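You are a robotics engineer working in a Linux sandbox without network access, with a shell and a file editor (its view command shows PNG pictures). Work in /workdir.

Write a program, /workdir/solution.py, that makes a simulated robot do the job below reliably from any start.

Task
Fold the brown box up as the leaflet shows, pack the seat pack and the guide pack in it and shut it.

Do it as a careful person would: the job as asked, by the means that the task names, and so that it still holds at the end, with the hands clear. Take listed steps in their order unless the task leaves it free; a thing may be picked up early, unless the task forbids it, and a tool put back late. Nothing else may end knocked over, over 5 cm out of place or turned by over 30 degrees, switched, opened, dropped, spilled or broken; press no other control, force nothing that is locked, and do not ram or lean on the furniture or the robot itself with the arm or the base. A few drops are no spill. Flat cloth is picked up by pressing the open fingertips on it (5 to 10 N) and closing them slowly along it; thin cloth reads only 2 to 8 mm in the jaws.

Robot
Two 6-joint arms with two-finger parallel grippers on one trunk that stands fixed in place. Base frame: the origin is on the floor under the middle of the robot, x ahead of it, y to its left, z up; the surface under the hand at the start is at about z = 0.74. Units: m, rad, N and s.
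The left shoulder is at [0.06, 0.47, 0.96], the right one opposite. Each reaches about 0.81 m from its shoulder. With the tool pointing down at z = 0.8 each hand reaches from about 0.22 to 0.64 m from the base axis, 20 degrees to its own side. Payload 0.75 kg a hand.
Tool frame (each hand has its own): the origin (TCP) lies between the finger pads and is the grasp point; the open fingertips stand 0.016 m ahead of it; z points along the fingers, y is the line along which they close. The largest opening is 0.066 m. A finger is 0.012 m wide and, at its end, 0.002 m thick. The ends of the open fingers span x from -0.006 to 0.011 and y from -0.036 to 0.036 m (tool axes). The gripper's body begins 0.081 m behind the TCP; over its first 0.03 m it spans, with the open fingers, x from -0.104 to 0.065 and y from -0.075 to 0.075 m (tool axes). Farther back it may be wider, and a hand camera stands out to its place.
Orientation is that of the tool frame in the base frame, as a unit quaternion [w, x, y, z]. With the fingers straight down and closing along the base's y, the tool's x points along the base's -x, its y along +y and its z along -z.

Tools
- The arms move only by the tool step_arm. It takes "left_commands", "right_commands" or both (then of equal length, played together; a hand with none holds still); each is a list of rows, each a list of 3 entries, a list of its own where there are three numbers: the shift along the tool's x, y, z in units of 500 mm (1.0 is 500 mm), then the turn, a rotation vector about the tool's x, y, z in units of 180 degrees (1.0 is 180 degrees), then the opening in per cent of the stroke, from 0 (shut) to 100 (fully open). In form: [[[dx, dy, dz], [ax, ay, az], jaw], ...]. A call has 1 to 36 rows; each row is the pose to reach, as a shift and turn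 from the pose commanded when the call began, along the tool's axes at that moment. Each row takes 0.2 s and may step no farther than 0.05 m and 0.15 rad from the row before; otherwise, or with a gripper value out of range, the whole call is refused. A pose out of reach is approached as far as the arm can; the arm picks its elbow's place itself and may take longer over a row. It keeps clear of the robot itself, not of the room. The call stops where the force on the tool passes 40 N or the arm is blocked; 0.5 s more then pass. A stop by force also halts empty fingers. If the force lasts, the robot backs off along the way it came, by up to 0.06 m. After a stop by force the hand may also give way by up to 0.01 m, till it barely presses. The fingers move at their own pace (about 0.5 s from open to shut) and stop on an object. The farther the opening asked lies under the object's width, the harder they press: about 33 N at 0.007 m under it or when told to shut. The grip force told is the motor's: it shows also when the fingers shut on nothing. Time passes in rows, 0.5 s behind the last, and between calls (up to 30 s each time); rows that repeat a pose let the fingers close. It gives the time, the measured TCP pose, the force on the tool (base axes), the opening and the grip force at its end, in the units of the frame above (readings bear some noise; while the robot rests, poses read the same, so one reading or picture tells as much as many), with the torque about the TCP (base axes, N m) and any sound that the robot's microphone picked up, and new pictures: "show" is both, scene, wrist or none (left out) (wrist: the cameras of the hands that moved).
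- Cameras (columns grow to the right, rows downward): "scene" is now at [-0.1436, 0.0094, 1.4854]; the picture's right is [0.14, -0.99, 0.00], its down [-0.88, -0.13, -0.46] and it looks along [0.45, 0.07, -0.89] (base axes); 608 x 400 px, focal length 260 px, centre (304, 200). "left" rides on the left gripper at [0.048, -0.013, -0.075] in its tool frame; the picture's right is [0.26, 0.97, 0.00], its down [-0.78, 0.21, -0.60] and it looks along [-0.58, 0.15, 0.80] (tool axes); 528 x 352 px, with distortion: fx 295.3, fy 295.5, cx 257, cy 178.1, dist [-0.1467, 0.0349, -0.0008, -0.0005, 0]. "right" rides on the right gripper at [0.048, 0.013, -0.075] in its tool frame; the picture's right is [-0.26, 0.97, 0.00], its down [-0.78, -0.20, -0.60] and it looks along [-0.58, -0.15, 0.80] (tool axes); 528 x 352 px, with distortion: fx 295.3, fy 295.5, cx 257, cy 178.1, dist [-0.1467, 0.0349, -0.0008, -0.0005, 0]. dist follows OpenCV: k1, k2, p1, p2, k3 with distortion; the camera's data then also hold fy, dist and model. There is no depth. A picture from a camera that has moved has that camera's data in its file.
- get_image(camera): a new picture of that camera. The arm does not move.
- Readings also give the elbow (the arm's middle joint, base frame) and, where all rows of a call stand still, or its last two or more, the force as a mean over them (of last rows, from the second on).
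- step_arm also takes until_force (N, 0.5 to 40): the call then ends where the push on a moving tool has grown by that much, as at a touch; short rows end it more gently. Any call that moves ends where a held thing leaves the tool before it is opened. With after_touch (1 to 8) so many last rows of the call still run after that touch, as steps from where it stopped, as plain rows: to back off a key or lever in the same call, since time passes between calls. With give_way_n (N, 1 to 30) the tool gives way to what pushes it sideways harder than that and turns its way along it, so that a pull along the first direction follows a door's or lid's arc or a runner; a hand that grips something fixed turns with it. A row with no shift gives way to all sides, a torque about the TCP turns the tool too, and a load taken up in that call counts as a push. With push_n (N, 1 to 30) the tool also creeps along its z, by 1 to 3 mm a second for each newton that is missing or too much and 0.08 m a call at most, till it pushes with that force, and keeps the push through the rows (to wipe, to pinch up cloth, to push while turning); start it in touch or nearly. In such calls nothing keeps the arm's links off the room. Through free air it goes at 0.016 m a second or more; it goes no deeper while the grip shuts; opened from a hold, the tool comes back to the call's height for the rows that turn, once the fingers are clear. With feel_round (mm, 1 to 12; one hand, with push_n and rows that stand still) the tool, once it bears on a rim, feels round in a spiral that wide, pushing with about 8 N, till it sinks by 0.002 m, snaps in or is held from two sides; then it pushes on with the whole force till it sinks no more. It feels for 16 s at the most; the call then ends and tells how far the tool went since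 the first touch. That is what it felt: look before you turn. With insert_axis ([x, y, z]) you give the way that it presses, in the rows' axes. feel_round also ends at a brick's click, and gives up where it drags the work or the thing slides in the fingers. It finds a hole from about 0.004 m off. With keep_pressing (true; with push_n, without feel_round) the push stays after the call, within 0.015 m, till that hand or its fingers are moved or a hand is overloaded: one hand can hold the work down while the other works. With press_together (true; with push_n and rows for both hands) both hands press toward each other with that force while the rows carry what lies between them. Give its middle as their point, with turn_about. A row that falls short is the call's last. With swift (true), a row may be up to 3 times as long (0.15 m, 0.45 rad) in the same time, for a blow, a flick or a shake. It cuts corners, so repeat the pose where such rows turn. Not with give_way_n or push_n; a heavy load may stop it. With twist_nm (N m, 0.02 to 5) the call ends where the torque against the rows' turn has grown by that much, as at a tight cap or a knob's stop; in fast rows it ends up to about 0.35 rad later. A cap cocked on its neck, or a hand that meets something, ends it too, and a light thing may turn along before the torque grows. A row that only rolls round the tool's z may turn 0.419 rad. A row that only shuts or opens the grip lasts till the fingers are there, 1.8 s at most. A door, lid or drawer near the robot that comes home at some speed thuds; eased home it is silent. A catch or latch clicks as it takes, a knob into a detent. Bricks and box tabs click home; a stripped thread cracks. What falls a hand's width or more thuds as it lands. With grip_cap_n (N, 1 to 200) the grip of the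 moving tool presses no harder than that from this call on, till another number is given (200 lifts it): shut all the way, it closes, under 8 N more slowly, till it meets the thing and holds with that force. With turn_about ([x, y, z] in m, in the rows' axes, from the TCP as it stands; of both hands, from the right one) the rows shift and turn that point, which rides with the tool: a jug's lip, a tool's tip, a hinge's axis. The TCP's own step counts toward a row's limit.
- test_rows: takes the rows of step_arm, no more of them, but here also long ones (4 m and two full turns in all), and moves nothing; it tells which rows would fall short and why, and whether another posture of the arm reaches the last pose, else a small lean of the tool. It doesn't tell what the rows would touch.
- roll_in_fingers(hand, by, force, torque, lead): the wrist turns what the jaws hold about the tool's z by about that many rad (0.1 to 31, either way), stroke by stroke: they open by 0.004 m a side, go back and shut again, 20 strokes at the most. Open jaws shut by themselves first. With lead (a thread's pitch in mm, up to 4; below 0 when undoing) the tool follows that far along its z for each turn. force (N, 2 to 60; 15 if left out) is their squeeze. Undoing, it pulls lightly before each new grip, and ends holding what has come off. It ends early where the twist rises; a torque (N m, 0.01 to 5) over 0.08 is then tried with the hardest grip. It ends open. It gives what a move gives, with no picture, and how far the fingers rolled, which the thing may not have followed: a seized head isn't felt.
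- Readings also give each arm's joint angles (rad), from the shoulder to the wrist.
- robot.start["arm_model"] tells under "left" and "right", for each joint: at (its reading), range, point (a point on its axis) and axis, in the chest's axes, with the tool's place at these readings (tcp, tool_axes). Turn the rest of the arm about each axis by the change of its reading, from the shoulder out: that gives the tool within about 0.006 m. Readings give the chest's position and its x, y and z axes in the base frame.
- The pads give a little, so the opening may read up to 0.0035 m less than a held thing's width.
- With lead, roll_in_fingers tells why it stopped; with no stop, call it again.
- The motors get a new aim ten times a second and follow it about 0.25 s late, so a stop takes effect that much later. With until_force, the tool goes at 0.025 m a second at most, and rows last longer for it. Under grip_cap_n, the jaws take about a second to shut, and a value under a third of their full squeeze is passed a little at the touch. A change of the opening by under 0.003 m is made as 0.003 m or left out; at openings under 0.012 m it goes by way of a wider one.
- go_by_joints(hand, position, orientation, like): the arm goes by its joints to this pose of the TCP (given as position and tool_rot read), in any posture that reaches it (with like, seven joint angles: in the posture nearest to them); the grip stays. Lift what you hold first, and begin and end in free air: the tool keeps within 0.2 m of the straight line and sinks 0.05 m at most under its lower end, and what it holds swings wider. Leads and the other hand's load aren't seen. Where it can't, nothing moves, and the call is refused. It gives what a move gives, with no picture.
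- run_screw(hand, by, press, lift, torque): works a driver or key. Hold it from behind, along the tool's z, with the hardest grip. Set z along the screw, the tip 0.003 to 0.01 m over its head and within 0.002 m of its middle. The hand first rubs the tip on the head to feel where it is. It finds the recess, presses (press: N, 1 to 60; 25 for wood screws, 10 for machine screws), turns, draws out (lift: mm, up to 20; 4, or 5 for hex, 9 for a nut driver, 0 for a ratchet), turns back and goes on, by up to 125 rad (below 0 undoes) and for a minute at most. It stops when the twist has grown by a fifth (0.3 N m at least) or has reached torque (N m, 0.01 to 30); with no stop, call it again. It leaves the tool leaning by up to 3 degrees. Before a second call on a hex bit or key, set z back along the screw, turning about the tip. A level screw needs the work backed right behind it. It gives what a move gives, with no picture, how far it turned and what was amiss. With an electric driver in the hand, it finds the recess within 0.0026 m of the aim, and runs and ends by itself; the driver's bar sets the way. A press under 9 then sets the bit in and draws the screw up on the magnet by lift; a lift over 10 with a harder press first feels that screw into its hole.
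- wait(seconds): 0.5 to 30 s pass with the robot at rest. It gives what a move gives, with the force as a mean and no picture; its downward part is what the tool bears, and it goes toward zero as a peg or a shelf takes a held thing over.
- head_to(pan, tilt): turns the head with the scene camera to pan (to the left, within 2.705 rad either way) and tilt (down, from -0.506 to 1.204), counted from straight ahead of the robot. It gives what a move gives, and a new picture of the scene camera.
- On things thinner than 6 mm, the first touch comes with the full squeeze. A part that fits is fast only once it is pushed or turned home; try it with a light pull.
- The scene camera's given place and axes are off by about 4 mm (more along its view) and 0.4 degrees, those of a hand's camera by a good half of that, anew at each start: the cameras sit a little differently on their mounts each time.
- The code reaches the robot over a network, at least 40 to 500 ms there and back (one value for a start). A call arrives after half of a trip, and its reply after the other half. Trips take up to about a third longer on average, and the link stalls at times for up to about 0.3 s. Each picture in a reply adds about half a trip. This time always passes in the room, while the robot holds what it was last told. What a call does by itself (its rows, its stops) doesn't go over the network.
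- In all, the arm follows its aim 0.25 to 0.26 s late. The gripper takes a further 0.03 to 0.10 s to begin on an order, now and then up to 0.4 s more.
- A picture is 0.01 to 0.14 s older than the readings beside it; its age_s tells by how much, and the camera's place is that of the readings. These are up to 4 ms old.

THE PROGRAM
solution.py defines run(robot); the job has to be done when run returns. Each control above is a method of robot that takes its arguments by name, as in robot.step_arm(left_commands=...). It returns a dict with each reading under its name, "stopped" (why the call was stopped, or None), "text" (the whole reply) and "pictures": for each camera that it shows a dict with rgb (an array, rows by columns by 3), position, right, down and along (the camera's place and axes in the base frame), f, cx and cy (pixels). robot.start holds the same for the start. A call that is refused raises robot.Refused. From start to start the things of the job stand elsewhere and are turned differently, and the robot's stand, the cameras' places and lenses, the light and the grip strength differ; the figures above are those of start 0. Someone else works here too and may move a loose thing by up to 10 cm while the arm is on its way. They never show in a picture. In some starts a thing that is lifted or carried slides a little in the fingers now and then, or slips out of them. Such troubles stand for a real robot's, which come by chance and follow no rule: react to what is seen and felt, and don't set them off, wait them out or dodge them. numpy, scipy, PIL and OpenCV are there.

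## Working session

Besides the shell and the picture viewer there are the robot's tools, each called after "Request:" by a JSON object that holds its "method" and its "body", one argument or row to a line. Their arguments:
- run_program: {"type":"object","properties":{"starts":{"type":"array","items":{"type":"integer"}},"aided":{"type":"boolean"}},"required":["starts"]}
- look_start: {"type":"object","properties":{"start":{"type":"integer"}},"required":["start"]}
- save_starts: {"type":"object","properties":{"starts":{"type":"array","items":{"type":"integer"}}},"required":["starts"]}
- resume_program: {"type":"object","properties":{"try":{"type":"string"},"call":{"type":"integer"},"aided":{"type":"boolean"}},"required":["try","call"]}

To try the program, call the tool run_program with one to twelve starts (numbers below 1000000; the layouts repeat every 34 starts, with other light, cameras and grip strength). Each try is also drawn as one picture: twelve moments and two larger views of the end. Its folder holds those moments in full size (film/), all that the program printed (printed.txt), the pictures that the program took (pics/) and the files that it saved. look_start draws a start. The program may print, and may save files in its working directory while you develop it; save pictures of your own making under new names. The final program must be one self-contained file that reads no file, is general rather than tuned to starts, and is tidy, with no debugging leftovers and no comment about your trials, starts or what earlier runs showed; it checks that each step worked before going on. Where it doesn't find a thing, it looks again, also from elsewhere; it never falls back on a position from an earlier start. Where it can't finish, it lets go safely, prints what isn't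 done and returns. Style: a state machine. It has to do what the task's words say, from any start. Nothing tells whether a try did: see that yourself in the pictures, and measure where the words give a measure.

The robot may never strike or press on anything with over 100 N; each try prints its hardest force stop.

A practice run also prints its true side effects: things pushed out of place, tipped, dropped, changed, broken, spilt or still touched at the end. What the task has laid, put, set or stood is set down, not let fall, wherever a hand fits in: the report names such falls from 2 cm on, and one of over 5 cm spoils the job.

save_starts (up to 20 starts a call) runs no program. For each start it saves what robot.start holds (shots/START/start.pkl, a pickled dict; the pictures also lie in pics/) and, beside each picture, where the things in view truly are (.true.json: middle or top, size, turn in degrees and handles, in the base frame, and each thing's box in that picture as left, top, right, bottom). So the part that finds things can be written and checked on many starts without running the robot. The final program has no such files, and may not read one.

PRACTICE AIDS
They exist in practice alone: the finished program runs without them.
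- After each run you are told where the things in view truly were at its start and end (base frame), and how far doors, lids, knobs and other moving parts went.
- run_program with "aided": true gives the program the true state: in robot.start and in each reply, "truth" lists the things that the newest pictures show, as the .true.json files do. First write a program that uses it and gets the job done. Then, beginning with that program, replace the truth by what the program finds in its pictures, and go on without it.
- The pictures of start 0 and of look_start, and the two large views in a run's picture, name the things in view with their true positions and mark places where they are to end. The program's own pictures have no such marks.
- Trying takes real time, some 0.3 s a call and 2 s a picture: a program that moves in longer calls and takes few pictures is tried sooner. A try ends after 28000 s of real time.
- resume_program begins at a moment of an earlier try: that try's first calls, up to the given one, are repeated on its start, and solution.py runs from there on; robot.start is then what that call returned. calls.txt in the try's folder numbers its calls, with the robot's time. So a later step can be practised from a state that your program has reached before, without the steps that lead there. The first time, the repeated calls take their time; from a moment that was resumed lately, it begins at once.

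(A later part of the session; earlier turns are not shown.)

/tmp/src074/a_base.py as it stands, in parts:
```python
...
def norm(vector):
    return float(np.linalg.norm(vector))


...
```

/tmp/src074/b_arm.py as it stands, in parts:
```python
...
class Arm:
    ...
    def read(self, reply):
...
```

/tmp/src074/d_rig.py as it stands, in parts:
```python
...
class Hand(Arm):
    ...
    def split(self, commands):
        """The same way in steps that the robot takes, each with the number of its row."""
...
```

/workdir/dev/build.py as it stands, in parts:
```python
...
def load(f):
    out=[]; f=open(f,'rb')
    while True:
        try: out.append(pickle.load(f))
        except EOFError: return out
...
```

```bash
cd /workdir; sed -n 118,262p runs/076_start113/out.txt | cut -c1-260
```

```text
  m 154 raise_sides.pinch r[-66.1 -23.0 5.4] e[-5 -3 -1] F[1 -1 3] w38.8 side- 104 
  m 155 raise_sides.pinch r[-58.6 -23.2 10.1] e[-4 -3 -2] F[7 2 -2] w27.9 side- 135 
  m 156 raise_sides.pinch r[-58.1 -21.9 11.9] e[-6 -2 2] F[8 2 -4] w23.0 box[396 -114 -1]  
  m 158 raise_sides.pinch r[-73.1 -10.7 129.1] e[-4 9 27] F[12 11 -39] w66.0 box[417 -114 -2] side- 79 
 v 160 raise_sides.pinch brown sr ok 0.97 moved[21 0 -1] err[3.4 0.3 0.4]  |  
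## 160 fold_ears t 308 real 381  
  m 161 press.approach r[-2.1 -6.8 69.4] e[-2 10 28] F[12 12 -26] w66.0  
 v 163 press.approach brown sr ok 0.96 moved[0 -0 0] err[3.5 0.2 0.4] side- 85/79 |  
  m 164 slide.press r[-8.4 -4.6 18.9] e[-8 5 17] F[9 7 -19] w66.0  
fold_ears: the right fingertips are not on the card
## 164 recover t 314 real 387  
  m 165 let_go.release r[-5.9 -10.1 77.5] e[-6 9 26] F[8 5 -4] w66.0  
  m 166 let_go.lift r[-10.8 -1.5 205.9] e[-5 9 28] F[9 8 -14] w66.0  
  m 167 survey.watch l[-89.5 315.2 199.1] e[0 -2 1] F[1 -1 -3] w65.6  
  m 168 survey.watch r[-74.2 -313.4 216.6] e[-2 9 18] F[14 -2 -34] w66.0  
 v 171 recover.survey brown slr ok 0.96 moved[-3 -2 -0] err[1.2 -1.7 0.1]  |  
## 171 look t 325 real 396  
## 173 fold_ears t 329 real 398  
  m 174 press.approach r[-0.8 -17.3 38.9] e[-1 -0 -3] F[-1 1 -6] w66.0  
 v 176 press.approach brown sr ok 0.96 moved[1 1 0] err[1.5 -0.8 0.3]  |  
  m 177 slide.press r[-0.2 -9.1 1.7] e[-0 1 -0] F[-1 -0 -12] w66.0  
  m 178 slide.drag r[-27.5 -86.1 1.4] e[-1 -1 -0] F[-2 -3 -11] w66.0 box[388 -189 0]  
  m 179 slide.drag r[-27.7 -86.4 1.6] e[-0 -0 0] F[0 1 -14] w66.0  
 v 180 slide.drag brown s ok 0.99 moved[1 1 0] err[1.7 -0.3 0.1]  |  
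  m 181 slide.lift r[0.6 -11.2 71.6] e[2 -1 0] F[-1 -0 7] w66.0  
 v 183 fold_ears.slide brown sr ok 0.98 moved[-0 -0 0] err[1.6 -0.5 0.1]  |  
  m 184 fold_ears.watch r[-48.3 -260.3 198.5] e[2 -1 0] F[-2 -0 0] w66.0  
  m 185 press.approach l[-1.3 177.9 33.5] e[-1 3 -3] F[3 -7 -6] w65.6  
 v 187 press.approach brown sl ok 0.94 moved[-0 -0 0] err[1.4 -0.7 0.2]  |  
  m 188 fold_ears.press l[-1.6 150.8 3.1] e[-2 -0 -1] F[-1 3 -8] w65.6  
  m 189 grip.approach r[86.1 99.9 58.5] e[-2 -0 -3] F[1 3 -12] w46.1  
 v 191 grip.approach brown sr ok 0.92 moved[0 0 0] err[1.7 -1.4 0.2]  |  
  m 192 crease.grip r[81.8 96.8 21.3] e[-3 -3 -6] F[-1 1 0] w1.9  
  m 193 fold_ears.crease r[64.5 44.4 27.4] e[-2 3 -1] F[-1 -2 7] w2.0 box[385 -189 -1] front -6 top 2 inner 3 side+ 82 fe+ 144 
  m 195 fold_ears.crease r[51.5 68.6 26.3] e[-1 -2 -3] F[-0 0 -2] w1.9 box[383 -189 -1] front -3 side+ 84 fe+ 87 
  m 196 crease.release r[58.4 70.2 79.7] e[2 -0 0] F[0 -0 4] w20.9 top 1 inner 0 
  m 197 grip.approach r[-94.3 101.2 59.8] e[-2 1 -1] F[0 -0 -3] w45.9  
 v 199 grip.approach brown sr ok 0.94 moved[-3 1 -1] err[3.0 -0.9 0.3]  |  
  m 200 crease.grip r[-86.7 101.1 26.0] e[0 1 -0] F[2 1 -0] w2.0 front -1 side- 81 
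  m 201 fold_ears.crease r[-68.9 40.4 28.8] e[-0 -1 -1] F[-0 0 7] w1.9 fe- 146 
  m 203 fold_ears.crease r[-54.8 70.5 32.2] e[0 0 0] F[-0 0 -0] w1.9 fe- 86 
  m 204 crease.release r[-62.4 69.1 82.2] e[1 -1 1] F[-2 0 8] w20.9 side- 79 
  m 205 grip.approach r[87.1 -101.8 61.9] e[-0 -2 0] F[-0 0 -4] w45.9  
 v 207 grip.approach brown sr ok 0.96 moved[-0 0 0] err[2.7 -0.9 0.2]  |  
  m 208 crease.grip r[82.9 -100.4 23.8] e[-1 -0 -3] F[-0 0 -7] w1.9  
  m 209 fold_ears.crease r[64.6 -41.8 27.3] e[-2 0 -1] F[-1 -0 2] w1.9 be+ 146 
  m 211 fold_ears.crease r[50.7 -70.0 28.1] e[-1 0 -1] F[1 0 1] w1.9 side+ 85 be+ 86 
  m 212 crease.release r[56.7 -72.2 79.0] e[0 -2 -0] F[-1 -0 12] w20.9  
  m 213 grip.approach r[-92.7 -99.3 63.0] e[-0 1 2] F[6 3 -14] w45.9  
 v 215 grip.approach brown sr ok 0.90 moved[0 -0 0] err[2.9 -1.4 0.1] side+ 87/84 |  
  m 216 crease.grip r[-84.8 -101.0 25.0] e[1 -1 -2] F[0 0 3] w1.9 box[386 -188 -1] side- 82 be- -2 
  m 217 fold_ears.crease r[-66.7 -42.0 30.5] e[1 -0 1] F[1 1 4] w1.9 be- 145 
  m 219 fold_ears.crease r[-54.5 -71.0 31.9] e[-0 -1 0] F[2 1 -4] w1.9 be- 86 
  m 220 crease.release r[-61.7 -71.1 79.1] e[0 -1 -2] F[-6 -2 14] w20.9 side- 79 
  m 221 fold_ears.lift l[-1.9 153.6 70.0] e[1 1 -4] F[-2 4 5] w65.6  
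  m 223 fold_ears.watch l[-52.8 340.7 198.8] e[-0 2 1] F[-1 1 7] w65.6  
## 223 crease_front t 498 real 669  
  m 224 press.approach r[-0.7 -18.0 42.6] e[-1 -1 1] F[2 3 -4] w66.0  
 v 226 press.approach brown sr ok 0.97 moved[-0 1 0] err[2.2 -1.0 0.1]  |  
  m 227 slide.press r[0.5 -9.4 1.3] e[0 1 -1] F[-1 -1 -11] w65.5 box[384 -188 -1]  
  m 228 slide.drag r[-3.1 135.7 2.1] e[-0 -3 0] F[-1 5 -13] w66.0 box[382 -45 2] side+ 84 fe+ 85 
  m 229 slide.drag r[-3.1 135.6 2.1] e[0 -0 0] F[-1 -1 -13] w66.0  
 v 230 slide.drag brown s ok 0.99 moved[-1 -3 2] err[1.7 -0.9 0.1]  |  
  m 231 slide.lift r[2.9 -7.2 72.3] e[2 -1 0] F[-1 -1 7] w66.0  
 v 233 crease_front.slide brown sr ok 0.97 moved[0 -0 0] err[1.8 -0.9 0.3]  |  
  m 234 crease_front.watch r[-55.0 -321.7 198.7] e[-1 -3 0] F[-1 0 0] w66.0  
  m 235 grip.approach l[-94.0 42.9 59.0] e[-2 -3 2] F[3 -3 -11] w29.6  
 v 237 grip.approach brown sl ok 0.93 moved[-0 0 -0] err[1.4 -0.8 0.3]  |  
  m 238 tip_over.grip l[-83.1 44.2 19.2] e[2 -2 2] F[1 -1 -4] w1.9 box[386 -45 2]  
  m 238 crease_front.tip_over l[-83.1 44.2 19.2] e[2 -31 -15] F[1 -1 -4] w1.9  
crease_front: the left hand cannot reach [0.3  0.03 0.78]
## 238 recover t 525 real 709  
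  m 239 let_go.release l[-94.8 46.8 64.3] e[-0 1 -2] F[-1 -0 4] w32.8  
  m 240 let_go.lift l[-96.5 45.9 178.0] e[-2 -1 -0] F[1 -1 -2] w32.8  
  m 241 survey.watch l[-35.7 320.7 198.7] e[-2 -1 1] F[-1 1 -1] w65.8  
 v 244 recover.survey brown slr ok 0.94 moved[4 -1 -0] err[1.4 -2.4 -0.4]  |  
## 244 look t 533 real 722  
## 246 crease_front t 537 real 725  
  m 247 crease_front.watch r[-55.6 -318.3 197.5] e[1 0 -1] F[0 0 2] w66.0  
  m 248 grip.approach l[-93.4 46.0 56.8] e[-1 0 0] F[1 -1 -1] w31.1  
 v 250 grip.approach brown sl ok 0.95 moved[-0 1 0] err[1.3 -1.4 0.2]  |  
  m 251 tip_over.grip l[-83.2 46.5 16.9] e[2 0 -0] F[-0 0 3] w1.9 box[388 -45 2]  
  m 251 crease_front.tip_over l[-83.2 46.5 16.9] e[2 -28 -18] F[-0 0 3] w1.9  
crease_front: the left hand cannot reach [0.3  0.03 0.78]
## 251 recover t 548 real 739  
  m 252 let_go.release l[-92.8 45.6 66.2] e[2 -0 0] F[-2 1 5] w33.0  
  m 253 let_go.lift l[-94.0 45.9 176.8] e[-1 0 -1] F[-2 1 6] w33.0  
  m 254 survey.watch l[-38.4 320.6 197.2] e[-1 -1 -1] F[-2 2 2] w66.0  
 v 257 recover.survey brown slr ok 0.94 moved[3 -1 -0] err[2.1 -1.6 0.5]  |  
## 257 look t 556 real 751  
## 259 crease_front t 559 real 754  
  m 260 crease_front.watch r[-58.2 -320.4 199.5] e[0 -2 1] F[2 1 0] w66.0  
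  m 261 grip.approach l[-90.6 45.7 57.1] e[2 -0 1] F[0 -1 -2] w30.9  
 v 263 grip.approach brown sl ok 0.93 moved[-0 1 0] err[1.2 -1.4 0.1]  |  
  m 264 tip_over.grip l[-83.8 46.3 16.0] e[1 0 -1] F[0 -0 -1] w1.9 box[390 -46 1]  
  m 264 crease_front.tip_over l[-83.8 46.3 16.0] e[1 -28 -19] F[0 -0 -1] w1.9  
crease_front: the left hand cannot reach [0.3  0.03 0.78]
## 264 recover t 570 real 769  
  m 265 let_go.release l[-92.9 46.2 65.4] e[2 0 -1] F[-2 0 3] w32.8  
  m 266 let_go.lift l[-92.4 47.2 176.7] e[0 1 -1] F[-3 3 10] w32.8  
  m 267 survey.watch l[-38.6 319.8 198.5] e[2 -1 0] F[-2 1 -3] w65.8  
 v 270 recover.survey brown slr ok 0.96 moved[2 -1 -0] err[1.9 -2.3 0.3]  |  
## 270 look t 578 real 781  
## 272 crease_front t 582 real 784  
  m 273 crease_front.watch r[-58.3 -317.4 198.7] e[1 1 1] F[1 0 1] w66.0  
  m 274 grip.approach l[-94.5 46.4 58.1] e[-2 0 2] F[1 -2 -1] w30.9  
 v 276 grip.approach brown sl ok 0.94 moved[-0 1 0] err[1.2 -1.8 0.1]  |  
  m 277 tip_over.grip l[-81.4 45.0 16.4] e[3 -1 -1] F[0 -0 -3] w1.9 box[395 -46 1]  
  m 278 crease_front.tip_over l[-82.6 72.7 37.5] e[2 -2 3] F[2 -1 6] w1.9 box[393 -12 0] front 56 top 3 tilt 61 
  m 280 crease_front.tip_over l[-84.3 47.3 18.1] e[1 1 1] F[-2 2 9] w1.9 box[392 -43 2] front 30 top 1 
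  m 281 tip_over.release l[-95.7 47.6 64.3] e[-1 2 -2] F[-1 0 4] w22.8  
  m 282 survey.watch l[-45.8 320.6 197.5] e[-2 -1 -1] F[-2 1 2] w66.0  
 v 285 crease_front.survey brown slr ok 0.92 moved[2 1 0] err[1.7 -2.4 -0.3]  |  
## 285 crease_inner t 609 real 822  
  m 286 grip.approach l[-26.9 165.9 57.7] e[-2 1 -0] F[2 -4 -3] w37.9  
 v 288 grip.approach brown sl ok 0.95 moved[-0 1 0] err[1.7 -2.1 0.1] fe+ 88/85 |  
  m 289 crease_inner.grip l[-24.3 135.3 30.2] e[1 -3 2] F[0 0 0] w2.0 box[393 -41 2] front 19 top 13 inner 15 
  m 290 crease_inner l[-25.6 114.5 18.0] e[-1 3 -7] F[-1 -1 8] w1.9 box[392 -44 2] front 11 top 10 inner 102 tilt 11 
  m 292 crease_inner l[-24.5 125.1 40.0] e[1 1 -1] F[0 -1 -0] w1.9 box[393 -41 2] front 23 top 1 inner 54 
  m 293 crease_inner.release l[-23.1 138.6 88.8] e[2 4 -1] F[0 -1 -4] w22.8  
  m 294 survey.watch l[-42.4 323.2 199.7] e[1 2 2] F[-2 2 1] w65.6  
 v 297 crease_inner.survey brown slr ok 0.92 moved[1 2 0] err[1.3 -2.7 -0.2] fe+ 88/85 |  
## 297 roll_front t 636 real 853  
  m 298 press.approach r[-23.6 -30.1 37.4] e[-4 -1 -2] F[0 1 2] w66.0  
 v 300 press.approach brown sr ok 0.93 moved[-0 1 0] err[1.3 -2.5 -0.1] fe+ 88/85 |  
  m 301 roll_front.press r[-18.9 -12.4 3.4] e[1 -0 -0] F[-1 -1 -10] w66.0  
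  m 302 roll_front.approach l[-28.4 135.6 72.2] e[2 1 -0] F[3 -8 -8] w65.6  
 v 304 roll_front.approach brown sl ok 0.92 moved[-0 -0 0] err[1.3 -2.1 0.2] fe+ 88/85 |  
  m 305 roll_front l[-28.0 56.2 59.1] e[2 0 1] F[-1 -0 4] w62.1 front 91 fe+ 90 fe- 90 
  m 307 roll_front l[-30.4 53.3 33.4] e[-0 -3 3] F[-2 -3 -6] w40.1 box[393 -45 2] top 7 inner 94 STOP stopped in row 16 (left hand): the held thing left the tool;
  m 308 roll_front l[-30.1 61.4 26.4] e[-0 -7 11] F[0 -0 -3] w16.7 top 39 inner 118 side+ 86 side- 86 
roll_front: the left hand reads a width of 16.7 mm
## 308 recover t 671 real 899  
  m 309 let_go.release l[-56.6 68.1 59.5] e[-2 -1 1] F[-2 2 2] w33.2 front 62 top 20 inner 84 side+ 84 side- 80 fe+ 86 fe- 86 
  m 310 let_go.lift l[-59.5 67.9 178.0] e[-3 -0 -0] F[-4 4 7] w33.2 front 52 top 17 inner 68 
  m 311 let_go.release r[-21.0 -31.4 49.5] e[-2 2 1] F[-1 -5 13] w66.0  
  m 312 let_go.lift r[-19.5 -31.2 178.1] e[2 0 -0] F[-4 -6 10] w66.0  
  m 313 survey.watch l[-42.9 321.1 199.6] e[-0 -0 1] F[-3 3 10] w66.0  
  m 314 survey.watch r[-65.4 -317.9 197.4] e[-1 0 -1] F[-4 -2 5] w66.0  
 v 317 recover.survey brown slr ok 0.93 moved[1 -4 -0] err[1.8 -2.5 -0.2] top 41/17 inner 45/68 |  
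## 317 look t 694 real 924  
## 319 crease_front t 698 real 927  
  m 320 crease_front.watch r[-64.6 -319.7 198.4] e[0 -2 0] F[0 1 3] w66.0  
## 320 crease_inner t 700 real 929  
## 320 roll_front t 700 real 929  
```

```bash
cd /workdir; cat src/d_rig.py; cat src/b_arm.py
```

```text
# ---------------------------------------------------------------- moving

class Path:
    """Rows for one hand: the pose of its fingertips, their opening and the force that they exert."""

    def __init__(self, hand):
        self.hand, self.rows = hand, []
        (self.p, self.R), self.jaw, self.force = hand.aim(), hand.jaw, hand.force

    def add(self, p, R, jaw=None, force=FREE):
        self.p, self.R, self.jaw, self.force = p, R, self.jaw if jaw is None else jaw, wrench(force)
        self.rows.append((p, R, self.jaw, self.force))
        return self

    def through(self, rows):
        for row in rows:
            self.add(*row)
        return self

    def stay(self, count, jaw=None):
        return self.through([(self.p, self.R, jaw, self.force)] * count)

    def to(self, p=None, R=None, jaw=None, force=FREE, step=.02, turn=.1):
        """A straight line, along which the force changes too."""
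        p0, R0, force0 = self.p, self.R, self.force
        shift, twist = FREE if p is None else p - p0, FREE if R is None else rotvec(R @ R0.T)
        change = wrench(force) - force0
        rows = max(norm(shift) / step, norm(twist) / turn, norm(change) / 4, .1)
        return self.through((p0 + shift * k, turned(twist * k) @ R0, jaw, force0 + change * k)
                            for k in steps(0, 1, 1 / rows))

    def by(self, shift, **options):
        return self.to(self.p + shift, **options)

    def back(self, distance, **options):
        return self.by(-self.R[:, 2] * distance, **options)

    def swing(self, p, R, jaw):
        """A straight line on which the hand turns the way round that its joints allow."""
        hand, p0 = self.hand, self.p
        first, last = hand.reach(self.p, self.R, hand.goal), hand.reach(p, R)
        rows = max(np.abs(last - first).max() / .12, norm(p - self.p) / .035, .1)
        return self.through((p0 + (p - p0) * k, hand.pose(first + (last - first) * k)[1], jaw)
                            for k in steps(0, 1, 1 / rows))

    def play(self, free=False, laden=False, **options):
        """The robot stops both hands when card slides out from between the fingers, and when the
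        joints' friction and a firm press add up to its limit. Neither is a fault: the rest is
        played all the same, after a stop by force more lightly."""
        hand, other = self.hand, self.hand.other
        rows, before, held = self.rows, hand.q, other.path().stay(1).rows
        for stops in range(5):
            both = {hand: rows, other: held} if stops and held[0][3].any() else {hand: rows}
            stop = hand.rig.send(both, **({} if stops else options))
            if not stop:
                return hand.learn(before) if free and not stops else None
            row, reason = stop
            pressing = max(norm(force[:3]) for *_, force in rows[max(row - 2, 0):row + 1] + held) > 8
            if not ('left the tool' in reason and not laden or 'force' in reason and pressing):
                break
            ease = .85 if 'force' in reason else 1
            rows = [(*place, force * ease) for *place, force in rows[max(row - 2, 0):]]
        raise Trouble(reason)


class Hand(Arm):
    """An arm that can be moved."""

    def __init__(self, rig, name):
        super().__init__(rig.robot.start, name)
        self.rig, self.side = rig, 1 if name == LEFT else -1

    @property
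    def other(self):
        return self.rig.hands[RIGHT if self.name == LEFT else LEFT]

    def path(self):
        return Path(self)

    def jump(self, p, R):
        """Go by the joints through free air. The robot and this program then agree on the command."""
        q = self.reach(p, R)
        command = self.chain.forward(q - self.slack(q)[0])[:2]
        x, y, z, w = Rotation.from_matrix(command[1]).as_quat().tolist()
        for _ in range(3):
            reply = self.rig.call('go_by_joints', hand=self.name, position=command[0].tolist(),
                                  orientation=[w, x, y, z], like=np.insert(q, 2, 0).tolist())
            if not reply['stopped']:
                self.settle()
                self.command, self.goal = command, q
                return
        raise Trouble('the %s hand was stopped: %s' % (self.name, reply['stopped']))

    def split(self, commands):
        """The same way in steps that the robot takes, each with the number of its row."""
        out, (p0, R0) = [], self.command
        for row, (p, R, jaw) in enumerate(commands):
            twist = rotvec(R @ R0.T)
            count = max(norm(p - p0) / .049, norm(twist) / .148, .1)
            out += [(p0 + (p - p0) * k, turned(twist * k) @ R0, jaw, row) for k in steps(0, 1, 1 / count)]
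            p0, R0 = p, R
        return out

    def relative(self, commands):
        """These commands as the robot wants them. The last is the hand's command from now on."""
        (p0, R0), self.command, self.jaw = self.command, commands[-1][:2], commands[-1][2]
        return [[((p - p0) @ R0 / .5).tolist(), (rotvec(R0.T @ R) / np.pi).tolist(), float(jaw)]
                for p, R, jaw, _ in commands]

    def track(self, rows, lead=FREE, chunk=3):
        """Play rows a few at a time; a lead over them takes up what the fingertips lag. Gives that lead."""
        for i in range(0, len(rows), chunk):
            part = rows[i:i + chunk]
            self.path().through((p + lead, *rest) for p, *rest in part).play()
            lead = lead + .7 * (part[-1][0] - self.pose()[0])
            lead = lead * .02 / max(norm(lead), .02)
        return lead

    def travel(self, p, R, jaw, height, **options):
        """Up to this height, across and down. Wide turns of the wrist are made on the hand's own side."""
        def raised(point):
            return np.r_[point[:2], max(point[2], height)]

        def aside(point):
            return np.array([point[0], self.side * max(self.side * point[1], .18), max(point[2], height + .04)])
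        path = self.path()
        path.to(raised(path.p))
        if np.abs(self.reach(p, R) - self.goal)[3:].max() > .5:
            path.to(aside(path.p), step=.035).swing(aside(p), R, jaw)
        path.to(raised(p), R, jaw, step=.035).to(p).play(free=True, **options)


class Rig:
    """The robot with its hands, cameras and microphone."""

    def __init__(self, robot):
        self.robot, self.clicks, self.balances = robot, 0, {}
        self.hands = {name: Hand(self, name) for name in HANDS}

    def call(self, tool, **arguments):
        try:
            reply = getattr(self.robot, tool)(**arguments)
        except self.robot.Refused as refusal:
            raise Trouble('%s was refused: %s' % (tool, refusal))
        if 'left_position' in reply:
            for hand in self.hands.values():
                hand.read(reply)
                if reply['stopped']:
                    hand.settle()
        self.clicks += reply['text'].count('click')
        return reply

    def send(self, rows, **options):
        """Play the rows of one hand or of both. If that is stopped, gives the first hand's row and why."""
        plans = {hand: hand.split(hand.commands(rows[hand])) for hand in rows}
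        count = max(map(len, plans.values()))
        plans = {hand: plan + plan[-1:] * (count - len(plan)) for hand, plan in plans.items()}
        for first in range(0, count, 36):
            parts = {hand.name + '_commands': hand.relative(plan[first:first + 36]) for hand, plan in plans.items()}
            reply = self.call('step_arm', **parts, **options)
            if reply['stopped']:
                row = re.search(r'in row (\d+)', reply['stopped'])
                at = min(first + (int(row[1]) if row else 36), count) - 1
                return next(iter(plans.values()))[at][3], reply['stopped']
            if 'out of reach' in reply['text']:
                raise Trouble('a pose is out of reach')
        return None

    def look(self, camera):
        picture = self.call('get_image', camera=camera)['pictures'][camera]
        view = View(camera, picture, self.hands.get(camera), self.balances.get(camera))
        self.balances[camera] = view.balance
        return view

    def wait(self, seconds):
        self.call('wait', seconds=seconds)

# ---------------------------------------------------------------- the arms

JOINTS = [0, 1, 3, 4, 5, 6]                                # readings that belong to real joints
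STIFFNESS = np.array([135., 215., 220., 30., 68., 20.])    # of the joints, N m per rad
STICKING = np.array([1, .2, .5, 1, 1, 1])                  # share of their friction met while pressing
SAG = .68                                                  # share of their mean lag that is due to weight
TIP = np.array([0.003, 0, 0.0172])                         # middle of the fingertips in the tool frame
FINGER = [(0, (-6, 5), (0, 2)), (-48, (-21, 14), (3, 23)), (-70, (-31, 24), (5, 27)), (-97, (-25, 15), (6, 27))]


def wrench(force):
    return np.r_[force, np.zeros(6 - len(force))]


def opening(gap):
    """Per cent of the stroke that leaves this many millimetres between the fingertips."""
    return float(np.clip((gap - 2) / .66, 0, 100))


class Chain:
    """Forward and inverse kinematics of one arm."""

    def __init__(self, start, hand):
        model = start['arm_model'][hand]
        chest, A = np.array(start['chest position']), np.array(start['chest axes']).T
        self.zero, self.limits = np.array(model['at'])[JOINTS], np.array(model['range'])[JOINTS]
        self.points = np.array(model['point'])[JOINTS] @ A.T + chest
        self.axes = np.array([unit(axis) for axis in np.array(model['axis'])[JOINTS] @ A.T])
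        self.tcp, self.tool = A @ model['tcp'] + chest, orthonormal(np.array(model['tool_axes']) @ A.T)
        p, R, points, axis = self.forward(np.zeros(6))
        up = axis[0] * np.sign(axis[0][2])
        self.mount = axes(up, np.cross(axis[1], up))
        self.signs = np.sign([axis[0] @ up, 1, axis[2] @ axis[1], axis[3] @ up, axis[4] @ axis[1], axis[5] @ up])
        self.shoulder, self.hand, self.rest = points[1], R.T @ (p - points[4]), self.mount.T @ R
        elbow = self.mount.T @ (points[2] - points[1])
        self.upper, self.fore = norm(elbow), norm(points[4] - points[2])
        self.bend = np.arctan2(elbow[0], elbow[2])

    def forward(self, q):
        """The TCP's pose, and a point on each joint's axis and that axis."""
        R, t, points, axis = np.eye(3), np.zeros(3), [], []
        for point, direction, angle in zip(self.points, self.axes, q - self.zero):
            points.append(R @ point + t)
            axis.append(R @ direction)
            turn = turned(axis[-1] * angle)
            R, t = turn @ R, turn @ (t - points[-1]) + points[-1]
        return R @ self.tcp + t, R @ self.tool, np.array(points), np.array(axis)

    def jacobian(self, q, offset=FREE):
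        p, R, points, axis = self.forward(q)
        return np.vstack([np.cross(axis, p + R @ offset - points).T, axis.T])

    def inverse(self, p, R, near=None):
        """Joint angles for a pose of the TCP, and by how much they miss it."""
        wrist = self.mount.T @ (p - R @ self.hand - self.shoulder)
        a, b = self.upper, self.fore
        d = min(norm(wrist), a + b)
        pan, slope = np.arctan2(wrist[1], wrist[0]), np.arctan2(np.hypot(*wrist[:2]), wrist[2])
        upper = slope - np.arccos(np.clip((a * a + d * d - b * b) / (2 * a * d), -1, 1))
        fore = slope + np.arccos(np.clip((b * b + d * d - a * a) / (2 * b * d), -1, 1))
        M = turned(-Y * fore) @ turned(-Z * pan) @ self.mount.T @ R @ self.rest.T
        twist, roll = np.arctan2(M[1, 2], M[0, 2]), np.arctan2(M[2, 1], -M[2, 0])
        arm, pitch = (pan, upper - self.bend, fore - upper + self.bend), np.arccos(np.clip(M[2, 2], -1, 1))
        options = [wrap(np.array([*arm, twist + flip, pitch * sign, roll + flip])) * self.signs
                   for flip, sign in ((0, 1), (np.pi, -1))]
        if near is None:
            q = min(options, key=lambda c: abs(c[3]) + 9 * (abs(c[5]) > 3))
        else:
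            q = min(options, key=lambda c: np.abs(wrap(c - near)).sum())
        beyond = np.maximum(np.maximum(self.limits[:, 0] - q, q - self.limits[:, 1]), 0).sum()
        return q, norm(wrist) - d + .2 * beyond


class Arm:
    """One arm: its readings, its last command, and how both differ from where its fingertips are."""

    def __init__(self, start, name):
        self.name, self.chain = name, Chain(start, name)
        self.offset = np.zeros(6)                                   # true joint angles less their readings
        self.low = np.radians([-.25, 0, -.2, -.3, -.3, -.4])        # how far the joints rest from their aims
        self.high = np.radians([.25, .5, .8, .3, .35, .4])
        self.read(start)
        self.jaw = 100.
        self.settle()

    def read(self, reply):
        w, x, y, z = reply[self.name + '_tool_rot']
        place, turn = np.array(reply[self.name + '_position']), Rotation.from_quat([x, y, z, w]).as_matrix()
        self.width, self.load = reply[self.name + '_width'] * 1e3, np.array(reply[self.name + '_contact_force'])
        q = np.array(reply[self.name + '_joint angles'])[JOINTS]
        p, R = self.chain.forward(q)[:2]
        weight = np.repeat([1e4, 7e2], 3)
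        error = np.r_[place - p, rotvec(turn @ R.T)]
        A = np.vstack([self.chain.jacobian(q) * weight[:, None], np.eye(6) * 1e3])
        self.q = q + np.linalg.lstsq(A, np.r_[weight * error, np.zeros(6)], rcond=None)[0]

    def settle(self):
        """After a stop the robot commands the measured pose, raised by the arm's sag."""
        self.command = self.chain.forward(self.q - SAG * self.slack(self.q)[0])[:2]
        self.goal, self.drag, self.force = self.q, np.zeros(6), np.zeros(6)

    def pose(self, q=None):
        """Where the fingertips truly are."""
        p, R = self.chain.forward((self.q if q is None else q) + self.offset)[:2]
        return p + R @ TIP, R

    def aim(self):
        return self.pose(self.goal)

    def solve(self, p, R, near=None):
        q, miss = self.chain.inverse(p - R @ TIP, R, None if near is None else near + self.offset)
        return q - self.offset, miss

    def reach(self, p, R, near=None):
        q, miss = self.solve(p, R, near)
        if miss > 1e-3:
            raise Trouble('the %s hand cannot reach %s' % (self.name, p.round(3)))
        return q

    def reach_of(self, p, R):
        """How far the wrist is from the shoulder."""
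        return norm(p - R @ (TIP + self.chain.hand) - self.chain.shoulder)

    def margin(self, poses):
        """How far (rad) a path keeps from the joints' limits and from a stretched wrist."""
        q, worst = None, 1.
        for p, R in poses:
            last, (q, miss) = q, self.solve(p, R, q)
            room = np.minimum(q - self.chain.limits[:, 0], self.chain.limits[:, 1] - q).min()
            jump = 0 if last is None else np.abs(q - last).max()
            worst = min(worst, room - 20 * miss, abs(q[4]) - .15, 2 - jump)
        return worst

    def slack(self, q):
        """Middle and half width of the lag that sag and friction leave in each joint."""
        chain, high = self.chain, self.high.copy()
        high[1] += .077 * (chain.upper * np.sin(q[1] + chain.bend) + chain.fore * np.sin(q[1] + q[2]))
        return (self.low + high) / 2, (high - self.low) / 2

    def commands(self, rows):
        """The TCP commands that bring the fingertips through these rows with their forces."""
        q, out = self.goal if self.force.any() else self.q, []
        for p, R, jaw, force in rows:
            last, q = q, self.reach(p, R, q)
            if force[2] < -7:
                self.drag = np.clip((q - last) / np.radians(.3), -1, 1) * STICKING
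            else:
                self.drag = np.clip(self.drag + (q - last) / np.radians(.12), -1, 1)
            middle, half = self.slack(q)
            spring = self.chain.jacobian(q + self.offset, TIP).T @ wrench(force) / STIFFNESS
            out.append((*self.chain.forward(q - middle + self.drag * half + spring)[:2], jaw))
        self.goal, self.force = q, wrench(rows[-1][3])
        return out

    def learn(self, before):
        """After a move through free air, note how far each joint that moved has lagged."""
        middle, half = self.slack(self.q)
        lag = self.q - self.chain.inverse(*self.command, self.q)[0] - middle + self.drag * half
        moved = (self.goal - before) * self.drag > np.radians(.6)
        for j in np.flatnonzero(moved & (np.abs(self.drag) == 1)):
            if j not in (3, 5) or abs(self.q[4]) > .5:
                (self.low if self.drag[j] > 0 else self.high)[j] += .3 * np.clip(lag[j], -.005, .005)

    def solids(self):
        """The hand's parts as convex solids in the base frame."""
        half, camera = self.width / 2, 13 if self.name == RIGHT else -13
        parts = [np.vstack([cuboid(xs, [s * (half + y) for y in ys], [z]) for z, xs, ys in FINGER[i:i + 2]])
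                 for s in (1, -1) for i in range(3)]
        parts += [cuboid((-34, 24), (-75, 75), (-130, -97)), cuboid((-109, -30), (-24, 24), (-158, -106)),
                  cuboid((-35, 25), (-27, 27), (-235, -130)), cuboid((24, 60), (camera - 11, camera + 11), (-102, -82))]
        p, R = self.pose()
        return [part @ R.T * 1e-3 + p for part in parts]

    def links(self):
        points, block = self.chain.forward(self.q + self.offset)[2], cuboid(*[(-.035, .035)] * 3)
        return [np.r_[block + points[i], block + points[j]] for i, j in ((1, 2), (2, 4))]
```

```bash
cd /workdir; cat dev/wrap*.py 2>/dev/null | head -150; ls dev; sed -n 150,165p runs/076_start113/calls.txt | cut -c1-400
```

```text
# ================================================================ development wrapper
import pickle, sys, traceback, os, time
np.set_printoptions(suppress=True, linewidth=200, precision=2)
NAMES={'front':'front wall','top':'wall top','inner':'inner wall','back':'back wall','lid':'lid','flap':'lid flap','side+':'left side','side-':'right side','front ear+':'left front ear','front ear-':'right front ear','back ear+':'left back ear','back ear-':'right back ear','wing+':'left lid wing','wing-':'right lid wing'}
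def short(k): return k.replace('front ear','fe').replace('back ear','be')
def true_box(truth,box):
    T={t['name'].replace('brown box ',''):t for t in truth}
    if 'brown box' not in T: return box.but({k:T[n]['now'] for k,n in NAMES.items() if n in T})
    b=T['brown box']; out=box.placed(b['centre'][0],b['centre'][1],b['yaw']-180).but({k:T[n]['now'] for k,n in NAMES.items() if n in T}).but({'z':.7415,'tilt':b['tilt']})
    A=[];B=[]
    for k,n in NAMES.items():
        if n in T and k in('front','back','side+','side-'): A.append(box.panels[k]['pivot']); B.append(T[n]['pivot'])
    if len(A)>=3:
        A=np.array(A+[[0,0,0]]);B=np.array(B+[b['centre']]); R=Rotation.align_vectors(B-B.mean(0),A-A.mean(0))[0].as_matrix(); t=B.mean(0)-R@A.mean(0)
        y=np.degrees(np.arctan2(R[1,0],R[0,0])); out=out.placed(t[0],t[1],out['yaw']+np.clip(wrap(y-out['yaw'],180),-.5,.5))
    return out.but({'yaw':wrap(out['yaw'],180)})
class Log:
    def __init__(s,robot):
        s.robot=robot; s.start=robot.start; s.Refused=robot.Refused; s.f=open('log.pkl','wb'); s.n=0; s.t=0; s.notes=[]; s.tb=Thing('box',blank_panels(),0); s.T={}; s.said={}; s.note('start',{},robot.start)
    def note(s,name,k,r):
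        s.t=r.get('time_s',s.t); s.tb=true_box(r.get('truth',[]),s.tb); s.T.update({t['name']:t for t in r.get('truth',[])})
        s.notes+=[l for l in r.get('text','').split('\n') if re.search('heard',l)]+(['STOP '+r['stopped'][:60]] if r.get('stopped') else [])
        if 'left_position' in r: s.last=r
        q=dict(r); q['pictures']={c:{**p,'rgb':cv2.imencode('.png',np.asarray(p['rgb']))[1]} for c,p in r.get('pictures',{}).items()}
        pickle.dump((name,k,q,s.n),s.f); s.f.flush()
    def __getattr__(s,name):
        fn=getattr(s.robot,name)
        def call(**k):
            r=fn(**k); s.n+=1; s.note(name,k,r); return r
        return call
def fmt(v,d=0): return '['+' '.join('%.*f'%(d,x) for x in v)+']'
def tip_force(a):
    mid,half=a.slack(a.q); e=a.q-a.chain.inverse(*a.command,a.q)[0]-mid; w=1/(half*STIFFNESS)
    return np.linalg.lstsq(a.chain.jacobian(a.q+a.offset,TIP)[:3].T*w[:,None],-e*STIFFNESS*w,rcond=None)[0]
ARM=('offset','low','high','jaw','command','goal','drag','force')
OWN=('stowed','rig','left','right','hands','box','packs','sight')
def snapshot(j):
    return dict(arms={a.name:{k:getattr(a,k) for k in ARM} for a in j.hands},things=[t.state for t in j.sight.things],shapes=[t.shapes for t in j.sight.things],clicks=j.rig.clicks,stowed=[t.name for t in j.stowed],balances=j.rig.balances,x=j.sight.x,P=j.sight.P,known=[t.name for t in j.sight.known],own={k:v for k,v in vars(j).items() if k not in OWN and not callable(v) and not isinstance(v,Thing)})
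def upgrade(s):
    if 'pitch' in s['things'][0]: return s
    s=dict(s); n=len(s['x']); at=[n-8-14,n-8-14,n-4,n-4,n,n]; s['x']=np.insert(s['x'],at,0); P=np.insert(np.insert(s['P'],at,0,0),at,0,1)
    for i in np.array(at)+np.arange(6): P[i,i]=1e-4
    s['P']=P; s['things']=[{**t,'pitch':0.,'roll':0.} for t in s['things']]; return s
def restore(j,s):
    for a in j.hands: vars(a).update(s['arms'][a.name])
    s=upgrade(s); j.stowed={t for t in j.packs if t.name in s.get('stowed',())}
    for t,st in zip(j.sight.things,s['things']): t.state=dict(st)
    for t,st in zip(j.sight.things,s.get('shapes',[])): t.shapes=st
    j.rig.clicks=s.get('clicks',0); j.rig.balances=dict(s.get('balances',{}))
    if 'shapes' not in s:
        a,b=[j.sight.index[t.name] for t in j.packs]; j.packs[0].state,j.packs[1].state=j.packs[1].state,j.packs[0].state
    j.sight.x,j.sight.P=s['x'].copy(),s['P'].copy(); j.sight.known={t for t in j.sight.things if t.name in s["known"]}; vars(j).update(s['own'])
class Enough(Exception): pass
def run(robot):
    if not globals().get('LOUD'): sys.stdout.flush(); sys.stdout=open('out.txt','w',buffering=1)
    L=Log(robot); j=Job(L); first='look'; keep=open('states.pkl','wb'); fits=open('fits.pkl','wb'); marks=open('marks.pkl','wb'); t0=time.time()
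    if RESUME: L.n,first,s=pickle.loads(RESUME); restore(j,s)
    def who():
        f=sys._getframe(2); out=[]
        while f and len(out)<2:
            n=f.f_code.co_name
            if n not in('_run_module_as_main',"_run_code","run_path","play","see",'travel','track','wrapped','run','send','fit','locate') and n[0]!='<': out.append(n)
            f=f.f_back
        return '.'.join(out[::-1])
    def changes():
        b=L.tb; t=' '.join('%s %.0f'%(short(k),b[k]) for k in NAMES if abs(b[k]-L.said.get(k,0))>(.9 if k=='top' else 1.5)); L.said.update({k:b[k] for k in NAMES if abs(b[k]-L.said.get(k,0))>(.9 if k=='top' else 1.5)})
        pose=np.array([b['x']*1e3,b['y']*1e3,b['yaw']])
        if (np.abs(pose-L.said.get('pose',0))>[1.5,1.5,1]).any(): t='box%s '%fmt(pose)+t; L.said['pose']=pose
        if b.state.get('tilt',0)>1: t+=' tilt %d'%b['tilt']
        t+=' '+' '.join(L.notes); L.notes.clear(); return t
    play=Path.play
    def played(path,*a,**k):
        try: play(path,*a,**k)
        finally:
            pickle.dump((L.n,snapshot(j)),marks); marks.flush()
            h=path.hand; b=j.box; print('  m',L.n,who(),h.name[0]+fmt(b.local(h.pose()[0]),1),'e'+fmt((h.pose()[0]-path.p)@b.R*1e3),'F'+fmt(tip_force(h)@b.R),'w%.1f'%h.width,changes())
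    Path.play=played
    fit=Sight.fit; descend=Sight.descend
    def descended(S,*a): S.trials.append(descend(S,*a)); return S.trials[-1]
    Sight.descend=descended
    def fitted(S,thing,views,guesses=({},),*a,**k):
        pickle.dump((L.n,thing.name,[v.camera for v in views],list(guesses),snapshot(j),L.tb.state),fits); fits.flush(); was=thing.but({})
        S.trials=[]; ok=fit(S,thing,views,guesses,*a,**k); t=''
        if thing is j.box: b=L.tb; t=' '.join('%s %.0f/%.0f'%(short(k),thing[k],b[k]) for k in NAMES if abs(thing[k]-b[k])>3); half=180
        else: T=L.T.get(thing.name,{'centre':[0,0,0],'yaw':0}); b=thing.placed(*T['centre'][:2],T['yaw']); half=90; t='p%.0f r%.0f tilt %s z %.0f/%.0f'%(thing['pitch'],thing['roll'],T.get('tilt'),thing['z']*1e3,T['centre'][2]*1e3)
        print(' v',L.n,who(),thing.name[:5],''.join(v.camera[0] for v in views),'ok' if ok else 'FAIL','%.2f'%max(S.trials,key=lambda t:t['merit'])['support'],'moved'+fmt([*((thing.middle-was.middle)[:2]*1e3),thing['yaw']-was['yaw']]),
              'err'+fmt([*((thing.middle-b.middle)[:2]*1e3),wrap(thing['yaw']-b['yaw'],half)],1) if L.T else fmt([*(thing.middle[:2]*1e3),thing['yaw']])+' '.join('%s %.0f'%(short(k),thing[k]) for k in thing.keys[4:] if abs(thing[k]-was[k])>3),t if L.T else '','|',changes())
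        pickle.dump((L.n,snapshot(j)),marks); marks.flush()
        return ok
    Sight.fit=fitted
    for name in STATES:
        def wrapped(name=name,f=getattr(j,name)):
            pickle.dump((L.n,name,snapshot(j)),keep); keep.flush(); print('##',L.n,name,'t %.0f real %.0f'%(L.t,time.time()-t0),changes())
            if name==UNTIL: raise Enough()
            return f()
        setattr(j,name,wrapped)
    try: j.run(first)
    except Enough: pass
    except Exception: print(traceback.format_exc())
    print('## end',L.n,'t %.0f real %.0f'%(L.t,time.time()-t0),changes(),*[fmt(np.degrees(a.offset),1) for a in j.hands])
angs.py
build.py
cal17.pkl
calib.py
dry.py
dry2.py
ends.py
exp.py
geo.py
half.npy
lagp.py
lib0.py
lib1.py
mk.sh
model.py
mont.py
ops.py
ov.py
pk.sh
poses.npy
recov.py
reg.py
rl.py
short.sh
sub.py
sum.sh
view.py
vis0.py
vt.py
wr.py
wrap.py
x
150 258.9 s get_image
151 259.2 s get_image
152 262.8 s step_arm
153 264.8 s step_arm
154 267.0 s step_arm
155 269.8 s step_arm
156 271.7 s step_arm
157 302.3 s wait
158 308.1 s step_arm
159 308.2 s get_image
160 308.4 s get_image
161 310.8 s step_arm
162 310.9 s get_image
163 311.1 s get_image
164 313.9 s step_arm
165 316.9 s step_arm
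```

```bash
cd /workdir; ls runs/074_start31; cat runs/074_start31/printed.txt; grep -n "" runs/074_start31/calls.txt | sed -n 60,170p | cut -c1-200
```

```text
calls.txt
film
film.png
pics
printed.txt
solution.py
raise_sides: the right fingertips are not on the card
60:60 92.9 s step_arm
61:61 93.2 s get_image
62:62 93.7 s get_image
63:63 96.0 s step_arm
64:64 96.3 s get_image
65:65 96.8 s get_image
66:66 100.2 s step_arm
67:67 102.6 s step_arm
68:68 105.5 s step_arm
69:69 108.6 s step_arm
70:70 110.8 s step_arm
71:71 117.0 s step_arm
72:72 117.3 s get_image
73:73 117.8 s get_image
74:74 119.8 s step_arm
75:75 120.1 s get_image
76:76 120.6 s get_image
77:77 124.5 s step_arm
78:78 126.7 s step_arm
79:79 129.1 s step_arm
80:80 132.3 s step_arm
81:81 133.9 s step_arm
82:82 164.7 s wait
83:83 170.7 s step_arm
84:84 171.0 s get_image
85:85 171.5 s get_image
86:86 174.5 s step_arm
87:87 174.8 s get_image
88:88 175.2 s get_image
89:89 178.3 s step_arm
90:90 180.7 s step_arm
91:91 183.1 s step_arm
92:92 186.6 s step_arm
93:93 191.0 s step_arm
94:94 191.3 s get_image
95:95 191.8 s get_image
96:96 194.3 s step_arm
97:97 194.6 s get_image
98:98 195.0 s get_image
99:99 198.5 s step_arm
100:100 200.8 s step_arm
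101:101 203.8 s step_arm
102:102 206.8 s step_arm
103:103 209.7 s step_arm
104:104 215.9 s step_arm
105:105 216.2 s get_image
106:106 216.7 s get_image
107:107 218.6 s step_arm
108:108 218.9 s get_image
109:109 219.4 s get_image
110:110 223.3 s step_arm
111:111 225.5 s step_arm
112:112 227.9 s step_arm
113:113 230.9 s step_arm
114:114 233.1 s step_arm
115:115 263.8 s wait
116:116 269.8 s step_arm
117:117 270.1 s get_image
118:118 270.6 s get_image
119:119 273.4 s step_arm
120:120 273.7 s get_image
121:121 274.1 s get_image
122:122 277.2 s step_arm
123:123 280.5 s step_arm
124:124 283.3 s step_arm
125:125 286.1 s step_arm
126:126 289.3 s step_arm
127:127 289.6 s get_image
128:128 290.1 s get_image
129:129 290.6 s get_image
130:130 292.6 s go_by_joints
131:131 294.2 s go_by_joints
132:132 298.2 s step_arm
133:133 298.6 s get_image
134:134 299.0 s get_image
135:135 302.1 s step_arm
136:136 304.3 s step_arm
137:137 305.7 s step_arm
138:138 306.0 s get_image
139:139 309.3 s step_arm
140:140 309.6 s get_image
141:141 310.1 s get_image
142:142 312.2 s step_arm
143:143 312.5 s get_image
144:144 313.0 s get_image
145:145 317.4 s step_arm
146:146 320.1 s step_arm
147:147 323.0 s step_arm
148:148 326.5 s step_arm
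149:149 328.2 s step_arm
150:150 359.0 s wait
151:151 365.0 s step_arm
152:152 365.3 s get_image
153:153 365.8 s get_image
154:154 368.4 s step_arm
155:155 368.7 s get_image
156:156 369.2 s get_image
157:157 372.2 s step_arm
158:158 375.3 s step_arm
159:159 376.7 s step_arm
160:160 377.0 s get_image
161:161 380.3 s step_arm
162:162 380.6 s get_image
163:163 381.1 s get_image
164:164 384.1 s step_arm
165:165 391.8 s step_arm
166:166 392.1 s get_image
167:167 392.5 s get_image
168:168 395.8 s step_arm
169:169 403.8 s step_arm
170:170 404.8 s step_arm
```

```bash
cd /workdir; cat > /tmp/l.py <<'E'
import pickle,sys,numpy as np
np.set_printoptions(suppress=True,linewidth=200,precision=4)
run=sys.argv[1]; a,b=int(sys.argv[2]),int(sys.argv[3])
f=open('runs/%s/log.pkl'%run,'rb')
while True:
    try: name,k,r,n=pickle.load(f)
    except EOFError: break
    if a<=n<=b and name!='get_image':
        print('-----',n,name,{x:(len(v) if isinstance(v,list) and x.endswith('commands') else v) for x,v in k.items()})
        print('\n'.join(l for l in r['text'].split('\n') if not l.startswith(('left_','chest','head','truth')))[:1500])
E
python3 /tmp/l.py 076_start113 155 164
```

```text
----- 155 step_arm {'right_commands': 11, 'grip_cap_n': 8}
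time_s: 269.8
right_position: [0.3517, -0.1302, 0.7715]
right_tool_rot: [-0.225, -0.627, 0.709, 0.23]
right_contact_force: [-22.6, -14.4, 30.0]
right_moment: [-0.16, -0.53, -0.1]
right_width: 0.0279
right_gripper_force: 0.0
right_joint angles: [0.675, 0.932, 0.0, 1.204, 0.428, 1.524, -0.909]
right_elbow: [0.2758, -0.2968, 1.0908]
right joints allow a turn about the tool's z of: [3.84, -2.094]
----- 156 step_arm {'right_commands': 4, 'grip_cap_n': 13}
time_s: 271.7
right_position: [0.3522, -0.129, 0.7734]
right_tool_rot: [-0.225, -0.627, 0.709, 0.231]
right_contact_force: [-11.0, -8.2, 6.0]
right_moment: [0.02, 0.27, 0.03]
right_width: 0.023
right_gripper_force: 1.7
right_joint angles: [0.677, 0.934, 0.0, 1.197, 0.429, 1.531, -0.906]
right_elbow: [0.2758, -0.2968, 1.0908]
right joints allow a turn about the tool's z of: [3.84, -2.094]
----- 157 wait {'seconds': 30}
time_s: 302.3
right_position: [0.3539, -0.1278, 0.7737]
right_tool_rot: [-0.223, -0.629, 0.709, 0.229]
right_contact_force: [-1.5, -1.1, 4.7]
right_mean force: [-4.26, -3.38, 4.62]
right_moment: [-0.01, 0.12, 0.04]
right_width: 0.023
right_gripper_force: 1.6
right_joint angles: [0.677, 0.934, 0.0, 1.19, 0.426, 1.529, -0.906]
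right_elbow: [0.2759, -0.2971, 1.09]
----- 158 step_arm {'right_commands': 26}
time_s: 308.1
right_position: [0.3241, -0.1224, 0.8889]
right_tool_rot: [0.004, -0.654, 0.755, 0.039]
right_contact_force: [11.2, 13.3, -2.4]
right_moment: [-0.15, 0.24, 0.03]
right_width: 0.066
right_gripper_force: 0.2
right_joint angles: [0.887, 0.363, 0.0, 1.66, 0.084, 1.098, -0.579]
right_elbow: [0.163, -0.3438, 1.219]
right joints allow a turn about the tool's z of: [3.491, -2.443]
----- 161 step_arm {'right_commands': 7}
time_s: 310.8
right_position: [0.4193, -0.1231, 0.8309]
right_tool_rot: [0.072, -0.641, 0.758, 0.098]
right_contact_force: [2.5, 2.4, 5.1]
right_moment: [-0.23, 0.21, 0.07]
right_width: 0.066
right_gripper_force: 0.1
right_joint angles: [0.689, 0.574, 0.0, 1.539, 0.251, 0.901, -0.86]
right_elbow: [0.224, -0.3352, 1.1799]
right joints allow a turn about the tool's z of: [3.84, -2.094]
----- 164 step_arm {'right_commands': 10}
time_s: 313.9
right_position: [0.4136, -0.1207, 0.7804]
right_tool_rot: [0.057, -0.642, 0.759, 0.093]
right_contact_force: [-2.0, -1.5, 3.6]
right_moment: [0.24, -0.21, -0.1]
right_width: 0.066
right_gripper_force: 0.0
right_joint angles: [0.705, 0.675, 0.0, 1.545, 0.255, 0.824, -0.866]
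right_elbow: [0.238, -0.3179, 1.157]
right joints allow a turn about the tool's z of: [3.84, -2.094]
```

```bash
cd /workdir; cat > /tmp/f.py <<'E'
import pickle,sys,glob,numpy as np,re
np.set_printoptions(suppress=True,linewidth=200,precision=1)
for d in sorted(glob.glob('runs/0[5-7]*_start*')):
    try: f=open(d+'/log.pkl','rb')
    except: continue
    try: out=open(d+'/out.txt').read().split('\n')
    except: continue
    L=[]
    while True:
        try: name,k,r,n=pickle.load(f)
        except Exception: break
        r.pop('pictures',None)
        if 'left_position' in r: L.append((n,name,r))
    for i,(n,name,r) in enumerate(L):
        for h in('left','right'):
            F=np.linalg.norm(r[h+'_contact_force'])
            if F>36.5 and not r.get('stopped'):
                nx=L[i+1] if i+1<len(L) else None
                m=[l for l in out if l.startswith('  m %d '%n)]
                print(d[5:],n,name,h,'%.1f'%F,'next',nx and (nx[1],'%.1f'%np.linalg.norm(nx[2][h+'_contact_force']),(nx[2].get('stopped') or '')[:30]),m[0].split()[2] if m else '')
E
time python3 /tmp/f.py
```

```text
Traceback (most recent call last):
  File "/tmp/f.py", line 19, in <module>
    m=[l for l in out if l.startswith('  m %d '%n)]
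                                      ~~~~~~~~~^~
TypeError: %d format: a real number is required, not str

real	0m0.158s
user	0m0.198s
sys	0m0.041s
```

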